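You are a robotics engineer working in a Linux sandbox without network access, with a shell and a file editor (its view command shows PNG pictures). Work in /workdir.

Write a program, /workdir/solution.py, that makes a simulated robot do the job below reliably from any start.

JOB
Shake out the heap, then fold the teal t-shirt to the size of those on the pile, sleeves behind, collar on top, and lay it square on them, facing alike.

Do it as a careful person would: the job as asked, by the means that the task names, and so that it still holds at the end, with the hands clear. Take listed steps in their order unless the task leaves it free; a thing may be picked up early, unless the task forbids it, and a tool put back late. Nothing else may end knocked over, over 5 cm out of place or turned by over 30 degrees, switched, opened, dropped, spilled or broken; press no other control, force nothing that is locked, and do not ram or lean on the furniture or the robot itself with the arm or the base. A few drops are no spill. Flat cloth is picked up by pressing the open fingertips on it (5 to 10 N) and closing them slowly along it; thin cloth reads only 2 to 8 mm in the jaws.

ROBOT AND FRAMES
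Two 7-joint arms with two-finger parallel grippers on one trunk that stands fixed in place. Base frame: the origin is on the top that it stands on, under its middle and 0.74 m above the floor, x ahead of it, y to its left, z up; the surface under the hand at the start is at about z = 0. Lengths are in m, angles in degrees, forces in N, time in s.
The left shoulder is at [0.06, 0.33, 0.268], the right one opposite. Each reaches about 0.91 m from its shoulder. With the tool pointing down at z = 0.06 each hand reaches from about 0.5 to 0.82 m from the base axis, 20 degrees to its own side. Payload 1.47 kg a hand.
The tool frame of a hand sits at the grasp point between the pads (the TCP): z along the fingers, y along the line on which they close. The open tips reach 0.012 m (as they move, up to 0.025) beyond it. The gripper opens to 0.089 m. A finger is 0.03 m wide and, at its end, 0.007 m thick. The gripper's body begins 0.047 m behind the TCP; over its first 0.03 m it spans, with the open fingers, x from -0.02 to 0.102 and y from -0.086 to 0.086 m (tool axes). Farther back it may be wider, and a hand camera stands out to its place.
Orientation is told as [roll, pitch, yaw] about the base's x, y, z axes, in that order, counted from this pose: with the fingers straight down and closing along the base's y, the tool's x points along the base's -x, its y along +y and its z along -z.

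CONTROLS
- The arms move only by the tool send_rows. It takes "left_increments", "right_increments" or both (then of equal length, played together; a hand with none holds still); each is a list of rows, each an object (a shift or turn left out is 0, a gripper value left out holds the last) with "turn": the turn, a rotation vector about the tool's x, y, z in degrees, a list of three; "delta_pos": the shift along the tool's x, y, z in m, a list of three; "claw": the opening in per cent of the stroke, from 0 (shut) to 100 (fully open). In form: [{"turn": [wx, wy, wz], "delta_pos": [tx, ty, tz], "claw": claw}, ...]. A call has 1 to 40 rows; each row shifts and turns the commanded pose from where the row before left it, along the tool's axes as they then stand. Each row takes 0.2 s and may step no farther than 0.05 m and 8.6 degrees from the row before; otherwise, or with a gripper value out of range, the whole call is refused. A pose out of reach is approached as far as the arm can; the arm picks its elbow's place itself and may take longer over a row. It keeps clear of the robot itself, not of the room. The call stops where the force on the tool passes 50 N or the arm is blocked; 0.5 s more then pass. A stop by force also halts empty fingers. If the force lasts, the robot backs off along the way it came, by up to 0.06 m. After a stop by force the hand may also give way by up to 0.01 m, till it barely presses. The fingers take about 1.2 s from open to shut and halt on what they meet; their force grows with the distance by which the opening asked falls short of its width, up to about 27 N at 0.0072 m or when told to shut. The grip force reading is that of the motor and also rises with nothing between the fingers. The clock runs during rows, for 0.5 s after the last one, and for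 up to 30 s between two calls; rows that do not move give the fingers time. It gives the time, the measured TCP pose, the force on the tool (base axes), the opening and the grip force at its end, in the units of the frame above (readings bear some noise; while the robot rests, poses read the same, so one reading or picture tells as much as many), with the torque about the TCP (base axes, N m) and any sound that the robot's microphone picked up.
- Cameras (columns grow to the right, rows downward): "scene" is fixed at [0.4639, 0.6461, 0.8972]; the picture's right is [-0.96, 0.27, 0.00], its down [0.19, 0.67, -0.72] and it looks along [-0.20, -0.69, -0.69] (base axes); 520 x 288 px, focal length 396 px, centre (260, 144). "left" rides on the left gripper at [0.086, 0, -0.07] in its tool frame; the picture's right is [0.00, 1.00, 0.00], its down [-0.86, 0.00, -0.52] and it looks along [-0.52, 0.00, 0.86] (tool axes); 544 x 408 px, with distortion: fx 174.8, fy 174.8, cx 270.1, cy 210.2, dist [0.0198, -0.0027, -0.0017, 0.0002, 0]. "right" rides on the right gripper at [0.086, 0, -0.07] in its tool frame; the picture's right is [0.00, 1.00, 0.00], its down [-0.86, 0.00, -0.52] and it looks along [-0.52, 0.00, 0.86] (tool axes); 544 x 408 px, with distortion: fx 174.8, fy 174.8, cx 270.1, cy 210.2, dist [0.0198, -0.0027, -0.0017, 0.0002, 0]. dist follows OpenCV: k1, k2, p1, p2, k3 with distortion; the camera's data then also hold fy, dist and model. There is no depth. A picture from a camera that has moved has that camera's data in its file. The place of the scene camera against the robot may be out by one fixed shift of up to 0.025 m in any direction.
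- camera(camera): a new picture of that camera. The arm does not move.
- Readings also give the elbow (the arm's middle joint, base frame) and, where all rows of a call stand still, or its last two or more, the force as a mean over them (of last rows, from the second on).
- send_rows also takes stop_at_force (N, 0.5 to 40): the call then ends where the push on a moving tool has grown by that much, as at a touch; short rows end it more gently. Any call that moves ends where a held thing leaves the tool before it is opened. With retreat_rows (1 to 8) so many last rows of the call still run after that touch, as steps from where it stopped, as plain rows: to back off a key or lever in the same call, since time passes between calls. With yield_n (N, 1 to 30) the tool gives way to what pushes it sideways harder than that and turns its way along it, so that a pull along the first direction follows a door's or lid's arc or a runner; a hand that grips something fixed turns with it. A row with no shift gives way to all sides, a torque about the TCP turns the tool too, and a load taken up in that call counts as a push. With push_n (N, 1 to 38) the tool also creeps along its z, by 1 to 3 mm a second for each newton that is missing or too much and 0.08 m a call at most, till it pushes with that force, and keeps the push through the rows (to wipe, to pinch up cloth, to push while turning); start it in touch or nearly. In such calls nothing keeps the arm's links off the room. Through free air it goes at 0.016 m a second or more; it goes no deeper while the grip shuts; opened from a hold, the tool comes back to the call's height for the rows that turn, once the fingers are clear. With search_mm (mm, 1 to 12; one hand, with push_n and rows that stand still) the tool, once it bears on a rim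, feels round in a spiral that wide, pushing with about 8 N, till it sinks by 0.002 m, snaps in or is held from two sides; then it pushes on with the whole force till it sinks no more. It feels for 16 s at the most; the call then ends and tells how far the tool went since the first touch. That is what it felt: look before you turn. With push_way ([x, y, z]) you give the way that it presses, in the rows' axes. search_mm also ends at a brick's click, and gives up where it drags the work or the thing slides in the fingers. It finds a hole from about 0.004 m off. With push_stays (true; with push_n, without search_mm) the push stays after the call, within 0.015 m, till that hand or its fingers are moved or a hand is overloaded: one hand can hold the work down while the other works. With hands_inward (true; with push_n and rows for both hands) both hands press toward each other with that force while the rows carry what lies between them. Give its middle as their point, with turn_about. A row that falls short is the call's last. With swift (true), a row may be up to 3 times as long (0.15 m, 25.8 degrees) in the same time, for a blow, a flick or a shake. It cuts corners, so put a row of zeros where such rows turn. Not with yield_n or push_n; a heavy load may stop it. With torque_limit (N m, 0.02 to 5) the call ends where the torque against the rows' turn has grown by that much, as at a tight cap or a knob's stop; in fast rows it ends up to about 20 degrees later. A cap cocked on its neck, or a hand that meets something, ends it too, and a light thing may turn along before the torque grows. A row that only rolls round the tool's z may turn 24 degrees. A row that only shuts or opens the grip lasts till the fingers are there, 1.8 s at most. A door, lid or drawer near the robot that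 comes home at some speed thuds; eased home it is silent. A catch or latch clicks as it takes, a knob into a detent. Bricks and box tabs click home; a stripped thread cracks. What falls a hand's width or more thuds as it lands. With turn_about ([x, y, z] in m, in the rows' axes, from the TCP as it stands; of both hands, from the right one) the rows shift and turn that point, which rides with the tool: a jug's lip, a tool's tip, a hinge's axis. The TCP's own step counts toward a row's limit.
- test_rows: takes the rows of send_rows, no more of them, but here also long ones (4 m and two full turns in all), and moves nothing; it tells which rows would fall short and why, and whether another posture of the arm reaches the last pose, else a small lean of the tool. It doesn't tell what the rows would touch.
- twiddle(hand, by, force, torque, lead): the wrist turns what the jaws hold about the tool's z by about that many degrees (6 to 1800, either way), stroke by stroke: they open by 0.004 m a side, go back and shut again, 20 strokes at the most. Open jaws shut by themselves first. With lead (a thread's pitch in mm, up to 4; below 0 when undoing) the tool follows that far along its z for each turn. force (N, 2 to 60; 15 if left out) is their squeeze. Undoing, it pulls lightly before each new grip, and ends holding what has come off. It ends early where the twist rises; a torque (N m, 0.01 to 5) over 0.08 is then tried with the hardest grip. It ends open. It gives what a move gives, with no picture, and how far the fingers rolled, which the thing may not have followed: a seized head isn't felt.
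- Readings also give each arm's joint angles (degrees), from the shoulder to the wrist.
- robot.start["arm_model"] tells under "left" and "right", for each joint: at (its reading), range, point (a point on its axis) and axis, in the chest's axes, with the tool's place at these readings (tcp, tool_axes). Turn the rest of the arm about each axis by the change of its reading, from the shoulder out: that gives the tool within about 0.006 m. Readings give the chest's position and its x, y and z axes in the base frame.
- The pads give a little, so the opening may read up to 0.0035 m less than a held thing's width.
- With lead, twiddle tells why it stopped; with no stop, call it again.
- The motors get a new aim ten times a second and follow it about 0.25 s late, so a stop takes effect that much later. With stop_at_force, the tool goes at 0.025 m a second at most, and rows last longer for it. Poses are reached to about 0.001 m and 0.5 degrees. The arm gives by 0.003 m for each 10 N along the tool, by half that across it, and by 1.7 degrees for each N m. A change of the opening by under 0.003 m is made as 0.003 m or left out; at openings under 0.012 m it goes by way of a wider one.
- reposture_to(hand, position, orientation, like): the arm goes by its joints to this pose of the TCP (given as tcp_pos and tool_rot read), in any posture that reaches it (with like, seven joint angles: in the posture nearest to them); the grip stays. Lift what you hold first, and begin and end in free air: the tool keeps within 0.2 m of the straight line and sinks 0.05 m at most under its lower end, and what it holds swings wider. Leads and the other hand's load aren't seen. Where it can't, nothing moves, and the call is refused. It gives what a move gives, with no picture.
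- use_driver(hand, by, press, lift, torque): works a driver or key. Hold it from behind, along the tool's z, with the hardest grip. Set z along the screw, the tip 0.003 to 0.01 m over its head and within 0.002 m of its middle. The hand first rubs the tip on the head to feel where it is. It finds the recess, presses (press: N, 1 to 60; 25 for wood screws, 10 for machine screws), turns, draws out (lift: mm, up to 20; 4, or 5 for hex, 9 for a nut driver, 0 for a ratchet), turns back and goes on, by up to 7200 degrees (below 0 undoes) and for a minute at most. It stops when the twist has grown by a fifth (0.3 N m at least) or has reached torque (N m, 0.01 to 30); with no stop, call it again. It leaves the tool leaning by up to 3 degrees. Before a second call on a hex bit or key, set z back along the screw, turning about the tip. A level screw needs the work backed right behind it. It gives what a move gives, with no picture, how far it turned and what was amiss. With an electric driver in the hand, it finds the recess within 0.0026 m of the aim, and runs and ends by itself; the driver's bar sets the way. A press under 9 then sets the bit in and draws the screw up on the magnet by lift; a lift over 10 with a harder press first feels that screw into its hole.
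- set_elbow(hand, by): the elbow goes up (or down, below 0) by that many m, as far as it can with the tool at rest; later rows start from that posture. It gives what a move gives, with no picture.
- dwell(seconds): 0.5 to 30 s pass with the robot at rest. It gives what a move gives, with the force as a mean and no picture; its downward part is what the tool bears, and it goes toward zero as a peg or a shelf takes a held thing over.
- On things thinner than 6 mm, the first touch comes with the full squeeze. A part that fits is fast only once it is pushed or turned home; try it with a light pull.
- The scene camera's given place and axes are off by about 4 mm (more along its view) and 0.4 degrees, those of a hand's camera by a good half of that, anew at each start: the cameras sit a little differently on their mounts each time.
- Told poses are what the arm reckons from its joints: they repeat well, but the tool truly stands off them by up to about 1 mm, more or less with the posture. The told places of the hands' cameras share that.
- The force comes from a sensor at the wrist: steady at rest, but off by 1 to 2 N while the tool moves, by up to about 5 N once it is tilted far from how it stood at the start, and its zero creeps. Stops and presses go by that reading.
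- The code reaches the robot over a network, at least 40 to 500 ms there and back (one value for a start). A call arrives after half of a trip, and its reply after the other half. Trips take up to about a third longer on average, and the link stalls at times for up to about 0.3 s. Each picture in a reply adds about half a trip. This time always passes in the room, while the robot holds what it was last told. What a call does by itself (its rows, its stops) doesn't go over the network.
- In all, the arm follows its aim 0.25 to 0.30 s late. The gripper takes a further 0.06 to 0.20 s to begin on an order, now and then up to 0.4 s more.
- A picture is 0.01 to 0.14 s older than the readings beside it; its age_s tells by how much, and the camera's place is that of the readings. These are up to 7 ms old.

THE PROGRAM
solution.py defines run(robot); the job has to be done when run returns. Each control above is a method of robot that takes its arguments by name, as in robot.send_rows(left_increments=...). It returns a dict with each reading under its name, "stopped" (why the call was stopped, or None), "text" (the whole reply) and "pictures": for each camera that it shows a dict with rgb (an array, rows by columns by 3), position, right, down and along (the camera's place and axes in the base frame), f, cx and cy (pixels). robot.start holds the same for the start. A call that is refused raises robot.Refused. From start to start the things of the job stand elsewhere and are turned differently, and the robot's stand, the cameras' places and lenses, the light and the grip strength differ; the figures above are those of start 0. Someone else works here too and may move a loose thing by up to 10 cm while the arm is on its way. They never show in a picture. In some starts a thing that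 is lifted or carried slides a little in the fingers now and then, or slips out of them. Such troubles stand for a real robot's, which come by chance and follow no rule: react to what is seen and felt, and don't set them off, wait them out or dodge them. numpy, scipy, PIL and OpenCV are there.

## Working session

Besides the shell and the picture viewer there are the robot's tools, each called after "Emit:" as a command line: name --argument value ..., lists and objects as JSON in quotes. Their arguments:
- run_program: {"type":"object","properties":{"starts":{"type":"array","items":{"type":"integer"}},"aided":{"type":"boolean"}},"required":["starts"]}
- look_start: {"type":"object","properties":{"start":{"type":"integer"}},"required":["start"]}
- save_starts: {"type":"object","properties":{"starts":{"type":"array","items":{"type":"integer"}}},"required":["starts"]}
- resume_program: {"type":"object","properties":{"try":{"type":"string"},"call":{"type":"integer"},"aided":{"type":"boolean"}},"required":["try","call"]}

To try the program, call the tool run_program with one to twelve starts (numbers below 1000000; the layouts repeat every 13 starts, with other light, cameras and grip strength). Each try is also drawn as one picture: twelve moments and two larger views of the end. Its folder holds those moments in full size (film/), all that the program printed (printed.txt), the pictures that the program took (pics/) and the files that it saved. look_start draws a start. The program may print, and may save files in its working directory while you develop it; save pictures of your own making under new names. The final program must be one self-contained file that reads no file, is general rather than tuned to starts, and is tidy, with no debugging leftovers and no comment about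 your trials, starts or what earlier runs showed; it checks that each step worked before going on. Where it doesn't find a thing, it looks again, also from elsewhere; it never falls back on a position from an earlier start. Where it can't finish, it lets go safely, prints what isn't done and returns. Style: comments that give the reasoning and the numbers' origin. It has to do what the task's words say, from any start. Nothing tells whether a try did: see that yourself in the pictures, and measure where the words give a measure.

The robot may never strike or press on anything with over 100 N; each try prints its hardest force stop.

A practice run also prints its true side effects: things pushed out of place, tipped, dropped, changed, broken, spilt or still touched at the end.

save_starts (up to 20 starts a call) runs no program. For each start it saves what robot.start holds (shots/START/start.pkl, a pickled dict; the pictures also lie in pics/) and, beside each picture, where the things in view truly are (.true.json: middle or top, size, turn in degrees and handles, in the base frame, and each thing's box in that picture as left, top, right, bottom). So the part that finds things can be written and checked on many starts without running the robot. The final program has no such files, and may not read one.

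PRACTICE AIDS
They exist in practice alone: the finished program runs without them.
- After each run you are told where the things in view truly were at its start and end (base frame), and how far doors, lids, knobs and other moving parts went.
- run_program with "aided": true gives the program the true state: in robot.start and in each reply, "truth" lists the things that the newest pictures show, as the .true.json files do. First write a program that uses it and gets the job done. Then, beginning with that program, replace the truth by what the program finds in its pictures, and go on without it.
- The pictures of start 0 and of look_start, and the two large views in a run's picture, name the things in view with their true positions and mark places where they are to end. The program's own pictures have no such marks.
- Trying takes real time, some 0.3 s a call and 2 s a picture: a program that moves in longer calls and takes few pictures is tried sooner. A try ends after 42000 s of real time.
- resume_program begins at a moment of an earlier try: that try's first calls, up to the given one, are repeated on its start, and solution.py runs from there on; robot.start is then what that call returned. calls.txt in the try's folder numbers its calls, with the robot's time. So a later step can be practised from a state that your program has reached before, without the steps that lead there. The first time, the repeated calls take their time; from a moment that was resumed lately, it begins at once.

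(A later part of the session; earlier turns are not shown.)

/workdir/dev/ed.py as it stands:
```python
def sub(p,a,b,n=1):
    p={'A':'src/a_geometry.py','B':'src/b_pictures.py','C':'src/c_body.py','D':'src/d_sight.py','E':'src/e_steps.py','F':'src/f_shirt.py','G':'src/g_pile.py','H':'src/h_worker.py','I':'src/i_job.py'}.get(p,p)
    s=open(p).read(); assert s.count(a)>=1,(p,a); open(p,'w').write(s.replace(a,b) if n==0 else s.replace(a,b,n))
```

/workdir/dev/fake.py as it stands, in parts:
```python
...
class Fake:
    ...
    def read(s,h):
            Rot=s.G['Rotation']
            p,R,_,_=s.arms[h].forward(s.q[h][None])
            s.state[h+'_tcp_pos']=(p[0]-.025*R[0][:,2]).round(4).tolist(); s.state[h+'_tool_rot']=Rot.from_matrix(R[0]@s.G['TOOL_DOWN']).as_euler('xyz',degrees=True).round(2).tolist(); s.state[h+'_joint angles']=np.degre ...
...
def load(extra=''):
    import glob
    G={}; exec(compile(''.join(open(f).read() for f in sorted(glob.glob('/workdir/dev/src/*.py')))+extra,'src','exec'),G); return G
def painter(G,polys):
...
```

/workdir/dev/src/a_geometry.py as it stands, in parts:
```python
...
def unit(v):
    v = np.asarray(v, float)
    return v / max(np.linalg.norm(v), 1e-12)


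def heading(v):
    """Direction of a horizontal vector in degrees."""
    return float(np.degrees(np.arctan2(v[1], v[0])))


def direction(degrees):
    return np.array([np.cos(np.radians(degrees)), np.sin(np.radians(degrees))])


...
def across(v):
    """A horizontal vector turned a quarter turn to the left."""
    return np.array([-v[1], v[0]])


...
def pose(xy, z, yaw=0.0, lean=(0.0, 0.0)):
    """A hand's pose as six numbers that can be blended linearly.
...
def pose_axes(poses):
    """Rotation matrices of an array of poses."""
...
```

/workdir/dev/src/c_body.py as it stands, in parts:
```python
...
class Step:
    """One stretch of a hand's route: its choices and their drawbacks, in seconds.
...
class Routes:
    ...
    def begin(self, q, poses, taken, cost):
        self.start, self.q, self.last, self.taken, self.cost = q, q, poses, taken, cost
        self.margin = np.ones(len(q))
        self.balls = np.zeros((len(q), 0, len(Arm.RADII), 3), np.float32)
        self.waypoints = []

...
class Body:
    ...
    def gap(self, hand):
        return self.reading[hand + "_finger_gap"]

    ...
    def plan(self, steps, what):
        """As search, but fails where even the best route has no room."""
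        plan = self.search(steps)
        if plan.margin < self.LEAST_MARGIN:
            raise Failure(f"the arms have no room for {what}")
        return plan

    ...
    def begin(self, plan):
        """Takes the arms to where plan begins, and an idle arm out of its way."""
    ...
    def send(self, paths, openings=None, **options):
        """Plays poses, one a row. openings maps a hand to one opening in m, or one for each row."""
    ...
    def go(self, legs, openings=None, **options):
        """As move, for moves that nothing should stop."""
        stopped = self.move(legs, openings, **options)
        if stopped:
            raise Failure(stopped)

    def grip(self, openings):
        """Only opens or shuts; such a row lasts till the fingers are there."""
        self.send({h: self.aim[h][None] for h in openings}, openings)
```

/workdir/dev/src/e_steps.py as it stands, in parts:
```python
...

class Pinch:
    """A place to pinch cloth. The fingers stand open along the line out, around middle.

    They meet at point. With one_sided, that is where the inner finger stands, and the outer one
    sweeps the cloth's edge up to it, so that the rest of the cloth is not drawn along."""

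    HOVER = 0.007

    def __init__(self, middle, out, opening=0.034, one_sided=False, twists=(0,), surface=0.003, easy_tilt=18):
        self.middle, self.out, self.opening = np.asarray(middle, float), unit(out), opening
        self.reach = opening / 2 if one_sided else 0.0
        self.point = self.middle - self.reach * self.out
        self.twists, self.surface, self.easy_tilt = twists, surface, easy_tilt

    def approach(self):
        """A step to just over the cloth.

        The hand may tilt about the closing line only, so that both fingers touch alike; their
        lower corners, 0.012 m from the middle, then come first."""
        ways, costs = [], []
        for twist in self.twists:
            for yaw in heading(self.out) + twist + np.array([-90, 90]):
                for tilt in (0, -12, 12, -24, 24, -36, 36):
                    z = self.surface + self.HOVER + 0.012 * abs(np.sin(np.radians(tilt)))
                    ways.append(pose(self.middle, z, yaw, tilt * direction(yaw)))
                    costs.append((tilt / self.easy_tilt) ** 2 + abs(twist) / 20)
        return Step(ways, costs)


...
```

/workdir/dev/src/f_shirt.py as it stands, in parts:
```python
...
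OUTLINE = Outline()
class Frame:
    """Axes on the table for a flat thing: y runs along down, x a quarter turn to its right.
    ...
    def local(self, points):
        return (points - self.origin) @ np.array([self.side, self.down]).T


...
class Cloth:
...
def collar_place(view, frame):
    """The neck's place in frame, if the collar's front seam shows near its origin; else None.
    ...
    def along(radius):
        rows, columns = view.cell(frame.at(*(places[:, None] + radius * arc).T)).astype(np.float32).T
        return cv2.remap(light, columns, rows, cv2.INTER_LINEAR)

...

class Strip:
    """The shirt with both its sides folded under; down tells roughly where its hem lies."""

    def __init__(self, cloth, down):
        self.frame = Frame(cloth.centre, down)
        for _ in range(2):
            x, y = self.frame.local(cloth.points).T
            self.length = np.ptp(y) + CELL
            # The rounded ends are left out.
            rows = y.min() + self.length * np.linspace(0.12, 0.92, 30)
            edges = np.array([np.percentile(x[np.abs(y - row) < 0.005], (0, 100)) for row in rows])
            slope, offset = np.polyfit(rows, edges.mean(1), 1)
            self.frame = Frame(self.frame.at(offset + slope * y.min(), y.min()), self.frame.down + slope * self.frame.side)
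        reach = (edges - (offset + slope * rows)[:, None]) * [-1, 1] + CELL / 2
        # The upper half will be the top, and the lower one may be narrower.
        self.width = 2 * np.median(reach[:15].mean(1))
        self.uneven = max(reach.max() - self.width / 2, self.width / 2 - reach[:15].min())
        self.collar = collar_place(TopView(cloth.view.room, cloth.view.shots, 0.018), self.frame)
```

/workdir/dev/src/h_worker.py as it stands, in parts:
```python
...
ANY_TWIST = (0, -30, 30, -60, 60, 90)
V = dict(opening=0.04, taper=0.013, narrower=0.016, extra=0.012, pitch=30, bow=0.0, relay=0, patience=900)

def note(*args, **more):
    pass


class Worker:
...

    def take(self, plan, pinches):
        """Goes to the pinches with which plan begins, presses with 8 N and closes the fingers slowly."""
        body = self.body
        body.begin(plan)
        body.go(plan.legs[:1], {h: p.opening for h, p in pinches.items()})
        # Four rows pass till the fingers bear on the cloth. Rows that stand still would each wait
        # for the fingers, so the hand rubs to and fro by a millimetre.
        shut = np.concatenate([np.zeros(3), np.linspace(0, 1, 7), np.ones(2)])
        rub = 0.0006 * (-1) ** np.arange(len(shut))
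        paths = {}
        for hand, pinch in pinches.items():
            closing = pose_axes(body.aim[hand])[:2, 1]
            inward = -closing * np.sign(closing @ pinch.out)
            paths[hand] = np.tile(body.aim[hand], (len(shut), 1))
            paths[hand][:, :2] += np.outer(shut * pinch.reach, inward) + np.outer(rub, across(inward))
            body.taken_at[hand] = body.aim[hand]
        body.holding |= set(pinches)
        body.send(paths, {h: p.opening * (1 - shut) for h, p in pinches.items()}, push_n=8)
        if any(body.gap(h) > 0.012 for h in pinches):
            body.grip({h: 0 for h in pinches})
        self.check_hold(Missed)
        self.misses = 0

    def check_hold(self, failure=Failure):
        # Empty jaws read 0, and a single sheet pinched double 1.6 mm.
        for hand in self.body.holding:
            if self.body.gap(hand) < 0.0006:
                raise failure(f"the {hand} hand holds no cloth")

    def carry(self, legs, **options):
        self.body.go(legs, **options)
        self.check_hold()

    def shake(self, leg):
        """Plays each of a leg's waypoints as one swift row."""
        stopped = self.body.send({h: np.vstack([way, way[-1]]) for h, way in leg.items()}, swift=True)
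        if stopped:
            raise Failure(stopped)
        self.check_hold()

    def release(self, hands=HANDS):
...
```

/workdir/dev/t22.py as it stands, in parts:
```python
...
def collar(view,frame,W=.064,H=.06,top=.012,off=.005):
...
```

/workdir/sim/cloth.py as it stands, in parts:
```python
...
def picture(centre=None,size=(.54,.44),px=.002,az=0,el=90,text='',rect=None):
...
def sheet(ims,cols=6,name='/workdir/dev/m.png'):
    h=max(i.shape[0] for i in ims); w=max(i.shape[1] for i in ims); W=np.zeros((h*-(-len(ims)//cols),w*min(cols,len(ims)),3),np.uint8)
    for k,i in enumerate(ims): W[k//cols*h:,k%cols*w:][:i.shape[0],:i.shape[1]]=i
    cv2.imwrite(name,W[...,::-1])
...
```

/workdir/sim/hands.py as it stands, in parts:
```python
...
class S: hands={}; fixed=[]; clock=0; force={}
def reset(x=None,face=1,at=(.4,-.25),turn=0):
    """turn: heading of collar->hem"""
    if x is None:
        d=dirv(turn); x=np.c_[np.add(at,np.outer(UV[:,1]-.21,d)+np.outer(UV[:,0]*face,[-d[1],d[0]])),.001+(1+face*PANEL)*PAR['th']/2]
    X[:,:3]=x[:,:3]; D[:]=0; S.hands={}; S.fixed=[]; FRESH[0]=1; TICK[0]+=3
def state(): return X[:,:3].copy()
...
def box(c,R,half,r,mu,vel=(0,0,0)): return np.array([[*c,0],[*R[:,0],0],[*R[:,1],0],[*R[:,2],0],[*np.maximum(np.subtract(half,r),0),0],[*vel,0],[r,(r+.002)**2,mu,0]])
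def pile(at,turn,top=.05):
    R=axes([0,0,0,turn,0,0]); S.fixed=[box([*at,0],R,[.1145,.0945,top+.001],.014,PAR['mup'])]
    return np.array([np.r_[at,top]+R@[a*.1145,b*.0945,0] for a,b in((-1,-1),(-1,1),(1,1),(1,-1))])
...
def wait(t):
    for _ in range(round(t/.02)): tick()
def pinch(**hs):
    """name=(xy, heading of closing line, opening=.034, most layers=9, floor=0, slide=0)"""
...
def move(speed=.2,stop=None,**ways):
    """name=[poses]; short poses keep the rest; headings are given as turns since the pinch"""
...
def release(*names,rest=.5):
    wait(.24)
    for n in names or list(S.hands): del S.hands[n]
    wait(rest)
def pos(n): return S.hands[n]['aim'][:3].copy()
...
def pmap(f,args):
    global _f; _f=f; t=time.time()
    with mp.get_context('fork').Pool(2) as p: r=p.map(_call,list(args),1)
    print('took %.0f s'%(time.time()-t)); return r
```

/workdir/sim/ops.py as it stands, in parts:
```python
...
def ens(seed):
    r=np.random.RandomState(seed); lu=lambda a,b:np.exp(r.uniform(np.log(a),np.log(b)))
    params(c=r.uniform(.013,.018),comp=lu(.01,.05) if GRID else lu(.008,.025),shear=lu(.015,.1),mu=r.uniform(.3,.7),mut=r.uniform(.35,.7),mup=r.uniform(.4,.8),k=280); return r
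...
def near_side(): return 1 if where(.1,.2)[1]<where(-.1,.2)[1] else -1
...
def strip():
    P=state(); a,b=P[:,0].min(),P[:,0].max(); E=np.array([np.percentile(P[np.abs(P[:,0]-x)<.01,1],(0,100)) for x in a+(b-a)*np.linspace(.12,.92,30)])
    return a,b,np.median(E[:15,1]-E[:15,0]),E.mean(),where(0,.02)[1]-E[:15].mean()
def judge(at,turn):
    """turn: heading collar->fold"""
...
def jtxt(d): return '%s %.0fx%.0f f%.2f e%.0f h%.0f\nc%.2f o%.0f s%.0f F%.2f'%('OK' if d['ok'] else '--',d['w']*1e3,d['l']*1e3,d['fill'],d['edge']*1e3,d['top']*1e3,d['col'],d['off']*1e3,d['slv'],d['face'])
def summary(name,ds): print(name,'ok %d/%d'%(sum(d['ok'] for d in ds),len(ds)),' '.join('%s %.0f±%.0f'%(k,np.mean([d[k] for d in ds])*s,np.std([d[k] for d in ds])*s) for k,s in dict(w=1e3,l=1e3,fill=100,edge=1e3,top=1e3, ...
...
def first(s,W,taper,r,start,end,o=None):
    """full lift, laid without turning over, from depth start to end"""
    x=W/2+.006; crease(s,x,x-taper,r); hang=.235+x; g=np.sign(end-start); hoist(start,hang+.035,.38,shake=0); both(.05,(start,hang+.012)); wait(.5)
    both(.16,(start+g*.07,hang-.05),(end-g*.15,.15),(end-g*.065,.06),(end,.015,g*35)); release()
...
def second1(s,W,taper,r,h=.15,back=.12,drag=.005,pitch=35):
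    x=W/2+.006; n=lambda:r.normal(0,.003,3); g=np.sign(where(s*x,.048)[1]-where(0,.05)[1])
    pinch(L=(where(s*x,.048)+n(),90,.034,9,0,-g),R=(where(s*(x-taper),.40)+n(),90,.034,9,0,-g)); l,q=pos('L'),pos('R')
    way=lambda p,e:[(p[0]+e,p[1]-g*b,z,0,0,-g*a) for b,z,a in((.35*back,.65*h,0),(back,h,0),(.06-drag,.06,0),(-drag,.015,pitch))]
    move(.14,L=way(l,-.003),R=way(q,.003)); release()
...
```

View /workdir/dev/m.png

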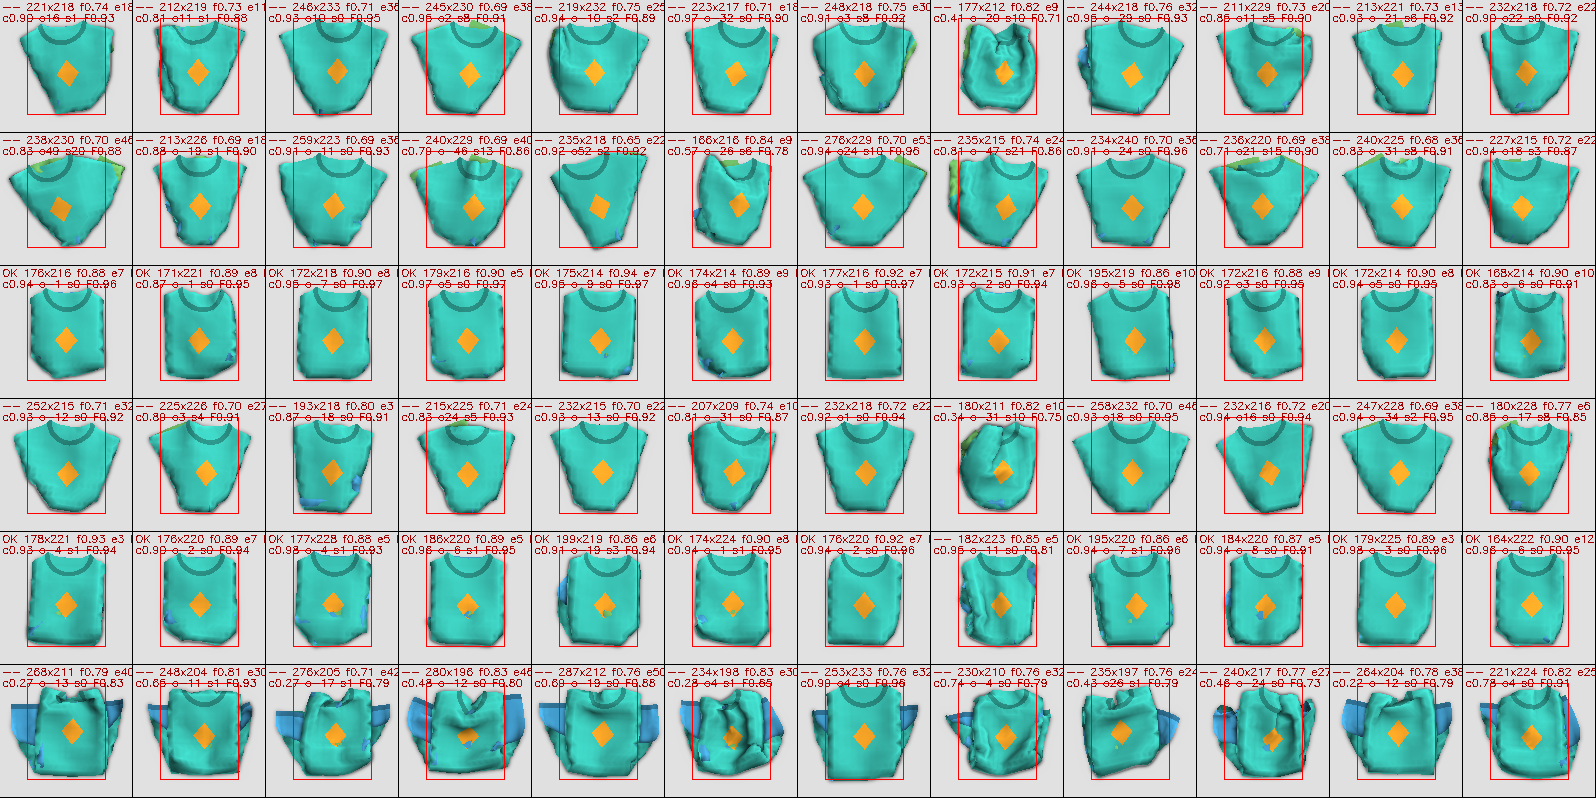

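```bash
cd /workdir/sim
cat > c9.py <<'E'
from ops import *
import pickle
def mk(seed):
    r=ens(seed); reset(face=1,at=(.42,-.26)); wait(.1); s=near_side()
    first(s,.178,.006,r,.04,.04+.327); second1(-s,.178,.006,r,h=.16,back=.13); return state()
ST=pmap(mk,range(12)); pickle.dump(ST,open('strips3.pkl','wb'))
def run(seed,op,lp,ep,side,fold,early):
    r=ens(seed); reset(ST[seed]); wait(.1)
    a,b,w,y,_=strip(); pinch(R=((a+fold,y+r.normal(0,.003)),0,op)); hang=fold+.002-op/2; p=pos('R')
    move(.14,R=[(*p[:2],hang*.6,0,lp*early,side/2),(*p[:2],hang+.09,0,lp*(early>0),side),(*p[:2],hang+.09,0,lp,side)]); wait(.6); S.fixed=[box([*p[:2],0],np.eye(3),[1,1,.051],.014,PAR['mup'])]
    move(.1,R=[(*p[:2],hang+.06),(p[0]+hang/2,p[1],hang/2+.07,0,(lp+ep)/2,side),(p[0]+hang,p[1],.07,0,ep,side)]); release()
    at=(X[:,:2].min(0)+X[:,:2].max(0))/2; d=judge(at,0); d['cx']=at[0]-p[0]-hang; d['cy']=at[1]-p[1]
    return picture(at,(.32,.32),px=.0024,az=90,rect=pile(at,0),text=jtxt(d)),d
C=[(.105,-45,-45,0,.225,.5),(.105,-45,-15,0,.225,.5),(.105,-40,-40,15,.225,.5),(.105,-45,-45,0,.225,0),(.085,-45,-45,0,.215,.5),(.105,-45,-45,0,.225,1)]
R=pmap(run,[(s,*c) for c in C for s in range(12)]); sheet([r[0] for r in R],12,'/workdir/dev/m2.png')
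for i,c in enumerate(C): summary(c,[r[1] for r in R[12*i:12*i+12]])
E
python3 c9.py; cat ../dev/all.sh ../dev/fake2.py | head -120
```

```text
took 22 s
took 80 s
(0.105, -45, -45, 0, 0.225, 0.5) ok 9/12 w 184±20 l 217±2 fill 87±3 edge 8±6 top 107±5 col 92±5 off 2±9 slv 0±1 face 93±2 cx -69±2 cy 2±8
(0.105, -45, -15, 0, 0.225, 0.5) ok 11/12 w 186±17 l 215±3 fill 87±2 edge 8±6 top 112±6 col 93±3 off 2±8 slv 0±0 face 93±2 cx -69±1 cy 2±10
(0.105, -40, -40, 15, 0.225, 0.5) ok 2/12 w 183±14 l 218±3 fill 86±2 edge 11±9 top 107±5 col 93±4 off -24±6 slv 0±0 face 92±2 cx -70±5 cy 7±6
(0.105, -45, -45, 0, 0.225, 0) ok 12/12 w 183±11 l 217±3 fill 87±2 edge 7±2 top 107±4 col 92±3 off -0±6 slv 0±0 face 94±1 cx -70±3 cy -0±5
(0.085, -45, -45, 0, 0.215, 0.5) ok 10/12 w 183±9 l 210±5 fill 88±2 edge 10±2 top 103±8 col 93±3 off 0±7 slv 0±1 face 94±1 cx -74±3 cy 0±4
(0.105, -45, -45, 0, 0.225, 1) ok 11/12 w 183±16 l 215±2 fill 87±2 edge 8±4 top 107±5 col 90±6 off 3±11 slv 1±3 face 92±2 cx -69±3 cy 0±9
#!/bin/bash
cd /workdir/dev; export OMP_NUM_THREADS=1 OPENBLAS_NUM_THREADS=1
python3 fake2.py 0 1 2 3 4 5 6 > /tmp/a.txt 2>&1 & python3 fake2.py 7 8 9 10 11 12 > /tmp/b.txt 2>&1; wait; cat /tmp/a.txt /tmp/b.txt | cut -c1-${W:-260}
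"""dry run of the whole job: kinematics + a paper-folding stand-in for the cloth"""
import sys,os,fake,pickle,time,glob,json,numpy as np,cv2
R=pickle.load(open('/workdir/dev/rooms.pkl','rb'))
PILES=pickle.load(open('/workdir/dev/piles.pkl','rb'))
def dry(i,variant={},verbose=False,shift=(0,0),mirror=int(os.environ.get('M',0)),face=int(os.environ.get('FACE',0))):
    os.makedirs('/tmp/fk',exist_ok=True); os.chdir('/tmp/fk'); t0=time.process_time()
    G=fake.load(''.join(open('/workdir/dev/'+f).read() for f in ['dbg.py','why.py'])); log=[]; G['print']=lambda *a:log.append(' '.join(map(str,a)))
    G.setdefault('V',{}).update(variant); r=fake.Fake(i,G); room=G['Room'](R[i]['corner'],R[i]['angle']); P=room.place; F=G['Frame']; d=G['direction']
    c,yaw=PILES[i]; c=np.add(c,shift); pf=F(c,-d(yaw+90)); box=lambda f,w,l,y=0:f.at(np.array([-1,1,1,-1])*w/2,np.array([-1,-1,1,1])*l/2+y)
    H=np.array([p[1:] for p in G['Outline'].HALF]); full=np.vstack([H,(H*[-1,1])[::-1]])
    st={'poly':[np.array([c[:2] for c in [t for t in R[i]['T'].values() if t['name']=='teal t-shirt'][0]['corners']])],'sides':0}
    def render(p):
        im=np.full(p['rgb'].shape,150,np.uint8)
        def paint(poly,z,col):
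            dense=np.concatenate([np.linspace(poly[k-1],poly[k],8) for k in range(len(poly))]); u,v,_=G['project'](p,np.column_stack([dense,np.full(len(dense),z)]))
            if ((np.column_stack([dense,np.full(len(dense),z)])-p['position'])@p['along']).min()>0.03: cv2.fillPoly(im,[np.clip(np.stack([u,v],1),-3000,3000).round().astype(np.int32)],col)
        paint(box(pf,.224,.27),.008,(150,110,70))
        for poly in st['poly']: paint(poly,.003,(35,125,115))
        if st.get('print') is not None: paint(box(F(st['print'],[1,0]),.04,.04),.003,(240,150,30))
        for z in (.012,.025,.038): paint(box(pf,.186,.222),z,(35,125,115))
        paint(box(pf,.045,.045,.025),.05 if st['poly'] else .07,(240,150,30))
        return im
    r.render=render; L=G['Logged'](r); note=G['note']
    def hook(tag,**kw):
        b=L.job.body
        mid=L.job.middle_run() if L.job.room.pile else 0
        if tag=='trailed': st['poly']=[np.array([P(p[0],p[1]+mid-.39) for p in[(.14,.1),(.08,.4),(.16,.53),(.22,.4)]])]; st['n']=0; st['print']=None
        if tag=='spread':
            m=mirror or (1 if i%2 else -1); a,e=(b.aim[h][:2] for h in (('left','right') if m==1 else ('right','left')))
            st['n']+=1; up=(st['n']+face)%2
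            if st['n']==1:
                A,E=np.array([-.225*m,.11]),np.array([.14*m,.405]); f=F([0,0],[0,1]); ang=G['heading'](e-a)-G['heading'](f.at(*E)-f.at(*A)); f=F([0,0],d(90+ang)); f=F((a+e)/2-f.at(*(A+E)/2),f.down)
                pts=np.vstack([H[:11]*[m,1],(H[:7]*[-m,1])[::-1]])
            else:
                dn=-room.left*m; f=F(a-.055*dn-.113*room.ahead,dn); pts=full.copy(); pts[:,0]=m*np.maximum(m*pts[:,0],-.125)
            if kw['lay']=='DoubleBack': f=F(a-.046*dn+.08*room.ahead,dn); pts[:,0]=np.clip(pts[:,0],-.085,.085); up=1
            st['poly']=[f.at(*pts.T)]; st['f']=f; st['print']=f.at(0,.135) if up else None
        if tag=='folded a side': st['poly']=[st['f'].at(np.clip(full[:,0],-.094,.09),full[:,1])]
        if tag=='folded the hem': st['poly']=[st['f'].at(np.clip(full[:,0],-.094,.09),np.minimum(full[:,1],.225))]
        if tag=='on pile':
            st['poly']=[]; st['print']=None
            if os.environ.get('REDO') and not st.get('redone'): st['bad']=.04; st['redone']=1
        if tag=='spread' and kw['lay']=='DoubleBack' and os.environ.get('REDO') and not st.get('refolded'): st['bad']=.04; st['refolded']=1
        if tag=='fetched': st['poly']=[np.array([P(p[0],p[1]+mid-.39) for p in[(.14,.3),(.08,.4),(.16,.53),(.26,.4)]])]
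        if tag=='FAILED': raise SystemExit(str(kw['why']))
        kw.pop('view',None) if tag!='bad pile' else 0; note(tag,**kw)
    G['note']=hook; G['collar_place']=lambda v,f:np.array([st.pop('bad',0),.01])
    try: L.job=G['Job'](L); L.job.run(); res='ok'
    except (G['Failure'],SystemExit) as f: res='FAIL '+str(f)
    plans=[l.split('what=')[1].replace('margin=','').replace('cost=','').split(' cpu')[0].split() for l in log if l.startswith('    plan')]
    print(i,res,'t',L.clock,'rep',getattr(r,'reposts',0),'cpu',round(time.process_time()-t0),' '.join('%s:%d/%d'%((p[0] if len(p[0])>3 else p[1])[:4],float(p[-2])*1000,float(p[-1])) for p in plans),flush=True)
    print('    ',' '.join(l.split('site=')[1].replace('start=','').replace('0.','.') for l in log if 'site=' in l),[l.split('leans=')[1].replace(' ','') for l in log if 'leans=' in l][:1]) if os.environ.get('SITE') else 0
    if verbose: print('\n'.join(log))
    elif res!='ok': print('\n'.join([l for l in log if 'WHY' in l][-2:])[:700])
if __name__=='__main__':
    var=eval('dict(%s)'%os.environ.get('V',''))
    D={'VARIANTS':{}}
    if os.environ.get('VF'): exec(open(os.environ['VF']).read(),D)
    for i in map(int,sys.argv[1:]): dry(i,{**var,**D['VARIANTS'].get(i,{})},os.environ.get('VERB'))
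```

View /workdir/dev/m2.png

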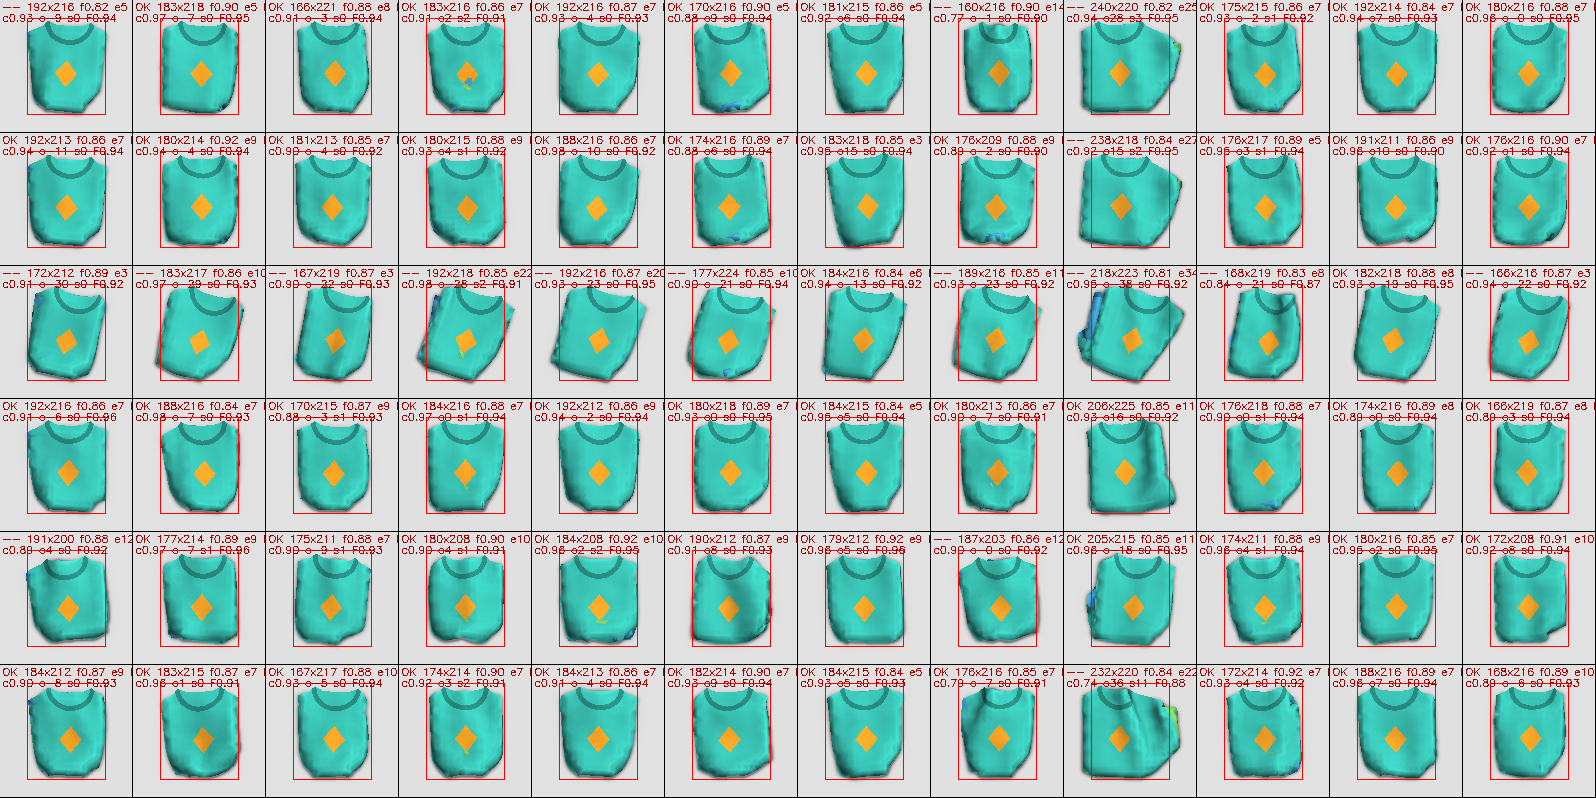

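```bash
cd /workdir/dev; cat ed.py; mkdir -p old/c9; cp src/*.py old/c9/; python3 - <<'E'
import re
def between(f,a,b,new):
    p='/workdir/dev/src/'+f; s=open(p).read(); i=s.index(a); j=s.index(b,i) if b else len(s); open(p,'w').write(s[:i]+new+s[j:])
between('e_steps.py','class Pinch:',None,'''def shortening(opening):
    """How far open fingertips stand back from shut ones: they swing on links of 0.055 m."""
    return 0.055 - np.sqrt(0.055 ** 2 - np.maximum(opening / 2 - 0.008, 0) ** 2)


class Pinch:
    """A place to pinch cloth. The fingers stand open along the line out, around middle.

    They meet at point. With one_sided, that is where the inner finger stands, and the outer one
    sweeps the cloth up to it, so that the rest of the shirt is not drawn along."""

    HOVER = 0.007

    def __init__(self, middle, out, opening=0.034, one_sided=False, twists=(0,), surface=0.003, easy_tilt=18):
        self.middle, self.out, self.opening = np.asarray(middle, float), unit(out), opening
        self.reach = opening / 2 if one_sided else 0.0
        self.point = self.middle - self.reach * self.out
        self.twists, self.surface, self.easy_tilt = twists, surface, easy_tilt

    def approach(self):
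        """A step to just over the cloth.

        The hand may tilt about the closing line only, so that both fingers touch alike; their
        lower corners, 0.012 m from the middle, then come first."""
        ways, costs = [], []
        for twist in self.twists:
            for yaw in heading(self.out) + twist + np.array([-90, 90]):
                for tilt in (0, -12, 12, -24, 24, -36, 36):
                    z = self.surface + self.HOVER + 0.012 * abs(np.sin(np.radians(tilt))) - shortening(self.opening)
                    ways.append(pose(self.middle, z, yaw, tilt * direction(yaw)))
                    costs.append((tilt / self.easy_tilt) ** 2 + abs(twist) / 20)
        return Step(ways, costs)


class Lay:
    """The way in which both hands lay down a shirt that reaches hanging below them.

    They go toward the wall (toward = 1) or away from it (-1). What lay beyond the pinches hangs
    as a flap. With tuck it hangs in front and comes to lie beneath, and the same face stays up;
    otherwise the shirt is turned over."""

    def __init__(self, hanging, toward=1, tuck=False):
        self.hanging, self.toward, self.tuck = hanging, toward, tuck
        # Fingers that point at the wall get nearer to it than upright ones.
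        self.back = 0.03 if toward < 0 else 0.08 if tuck else 0.06
        self.front = self.back + hanging
        # Fingers that point back at the shirt lay the crease in their jaws outward.
        self.pitch = -30 * toward * tuck

    def held_at(self, front):
        """The depth at which the shirt can swing freely."""
        return front if self.toward > 0 else 0.11

    def way(self, front):
        """Stretches of depths and heights between the depths back and front."""
        travel, start = front - self.back, front if self.toward > 0 else self.back
        # Cloth for which there is no room stays slack: beside the hands, or if these are to make
        # a crease, in the sleeve that touches first.
        length = travel if self.tuck else self.hanging
        # The hands set off faster than they sink, so that the lowest tip trails.
        way = [[(0, length + 0.012)], [(0.07, length - 0.05), (min(length - 0.1, travel - 0.02), 0.1)], [(travel, 0.014)]]
        return [[(start - self.toward * gone, z) for gone, z in stretch] for stretch in way]
''')
between('f_shirt.py','class Strip:','class Strip:','''class Sheet:
    """The shirt as it lies face up, its hem roughly along down and its unfolded side along out.

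    The frame starts between the collar's tips; side is the sign of x toward out."""

    def __init__(self, cloth, down, out):
        self.cloth = cloth
        rough = Frame(cloth.print - OUTLINE.PRINT * down, down)
        self.collar = collar_place(cloth.view, rough)
        middle = 0 if self.collar is None else self.collar[0]
        x, y = rough.local(cloth.points).T
        neck = rough.at(middle, np.mean([y[np.abs(x - middle - tip) < 0.02].min(initial=0.1) for tip in (-0.05, 0.05)]))
        self.corner = cloth.corner(out, down)
        self.frame = Frame(neck, self.corner.tip - OUTLINE.HALF_WIDTH * self.corner.out - neck)
        self.side = np.sign(out @ self.frame.side)

    def faults(self):
        """How far it is from lying flat, in several respects; over 1 is too far."""
        frame, cloth, corner = self.frame, self.cloth, self.corner
        places = self.side * np.linspace(-0.05, 0.11, 9)
        hem = np.array([frame.local(cloth.edge(frame.at(x, OUTLINE.LENGTH), frame.down, 0.06))[1] for x in places])
        return {"collar": 2 * (self.collar is None),
                "length": abs(hem[:6].mean() - OUTLINE.LENGTH - 0.005) / 0.022,
                "hem": np.ptp(hem - np.polyval(np.polyfit(places, hem, 1), places)) / 0.016,
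                "corner": abs(corner.out @ corner.down) / 0.3,
                "print": abs(frame.local(cloth.print)[0]) / 0.025}

    def crease(self):
        """A frame on the folded side's edge, level with the neck, and how far the edge strays from it."""
        frame, rows = self.frame, np.linspace(0.06, 0.39, 12)
        edge = np.array([frame.local(self.cloth.edge(frame.at(-self.side * 0.1, y), -self.side * frame.side, 0.08))[0] for y in rows])
        slope, offset = np.polyfit(rows, edge, 1)
        return Frame(frame.at(offset, 0), frame.down + slope * frame.side), np.abs(edge - offset - slope * rows).max()


''')
between('h_worker.py','    def take(self','    def check_hold','''    def take(self, plan, pinches):
        """Goes to the pinches with which plan begins, and makes them."""
        self.body.begin(plan)
        self.body.go(plan.legs[:1], {h: p.opening for h, p in pinches.items()}, rest=3 * any(p.opening > 0.06 for p in pinches.values()))
        self.close(pinches)

    def close(self, pinches):
        """Presses the open fingers on the cloth with 8 N, and closes them slowly along it."""
        body = self.body
        rows = max(7, int(max(p.opening for p in pinches.values()) / 0.004) - 2)
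        # Four rows pass till the fingers bear on the cloth. Rows that stand still would each wait
        # for the fingers, so the hand rubs to and fro by a millimetre.
        shut = np.concatenate([np.zeros(3), np.linspace(0, 1, rows), np.ones(2)])
        rub = 0.0006 * (-1) ** np.arange(len(shut))
        # The hand makes up for the fingers' swing, a row later as they follow later.
        late = np.concatenate([[0], shut[:-1]])
        paths = {}
        for hand, pinch in pinches.items():
            closing = pose_axes(body.aim[hand])[:2, 1]
            inward = -closing * np.sign(closing @ pinch.out)
            paths[hand] = np.tile(body.aim[hand], (len(shut), 1))
            paths[hand][:, :2] += np.outer(late * pinch.reach, inward) + np.outer(rub, across(inward))
            paths[hand][:, 2] += 0.85 * (shortening(pinch.opening) - shortening(pinch.opening * (1 - late)))
            body.taken_at[hand] = body.aim[hand]
        body.holding |= set(pinches)
        body.send(paths, {h: p.opening * (1 - shut) for h, p in pinches.items()}, push_n=8)
        if any(body.gap(h) > 0.012 for h in pinches):
            body.grip({h: 0 for h in pinches})
        self.check_hold(Missed)
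        self.misses = 0

    def gather(self, hand, pinch):
        """Lets go of a pinched ridge, which stays as a hump, and makes a wider pinch around it."""
        body, pressed = self.body, self.body.aim[hand]
        body.go([{hand: [pressed + pose((0, 0), V["lift"])]}])
        body.grip({hand: pinch.opening})
        note("hump", photos=True)
        body.go([{hand: [pressed + pose((0, 0), 0.004 + pinch.HOVER - shortening(pinch.opening))]}])
        self.close({hand: pinch})

''')
between('h_worker.py','V = dict(','\n','V = dict(first=0.04, wide=0.088, lift=0.02, fold=0.003, taper=0.006, narrower=0.01, pitch=45, patience=900, drag=0.005, rise=0.016)')
E
```

```text
def sub(p,a,b,n=1):
    p={'A':'src/a_geometry.py','B':'src/b_pictures.py','C':'src/c_body.py','D':'src/d_sight.py','E':'src/e_steps.py','F':'src/f_shirt.py','G':'src/g_pile.py','H':'src/h_worker.py','I':'src/i_job.py'}.get(p,p)
    s=open(p).read(); assert s.count(a)>=1,(p,a); open(p,'w').write(s.replace(a,b) if n==0 else s.replace(a,b,n))
```

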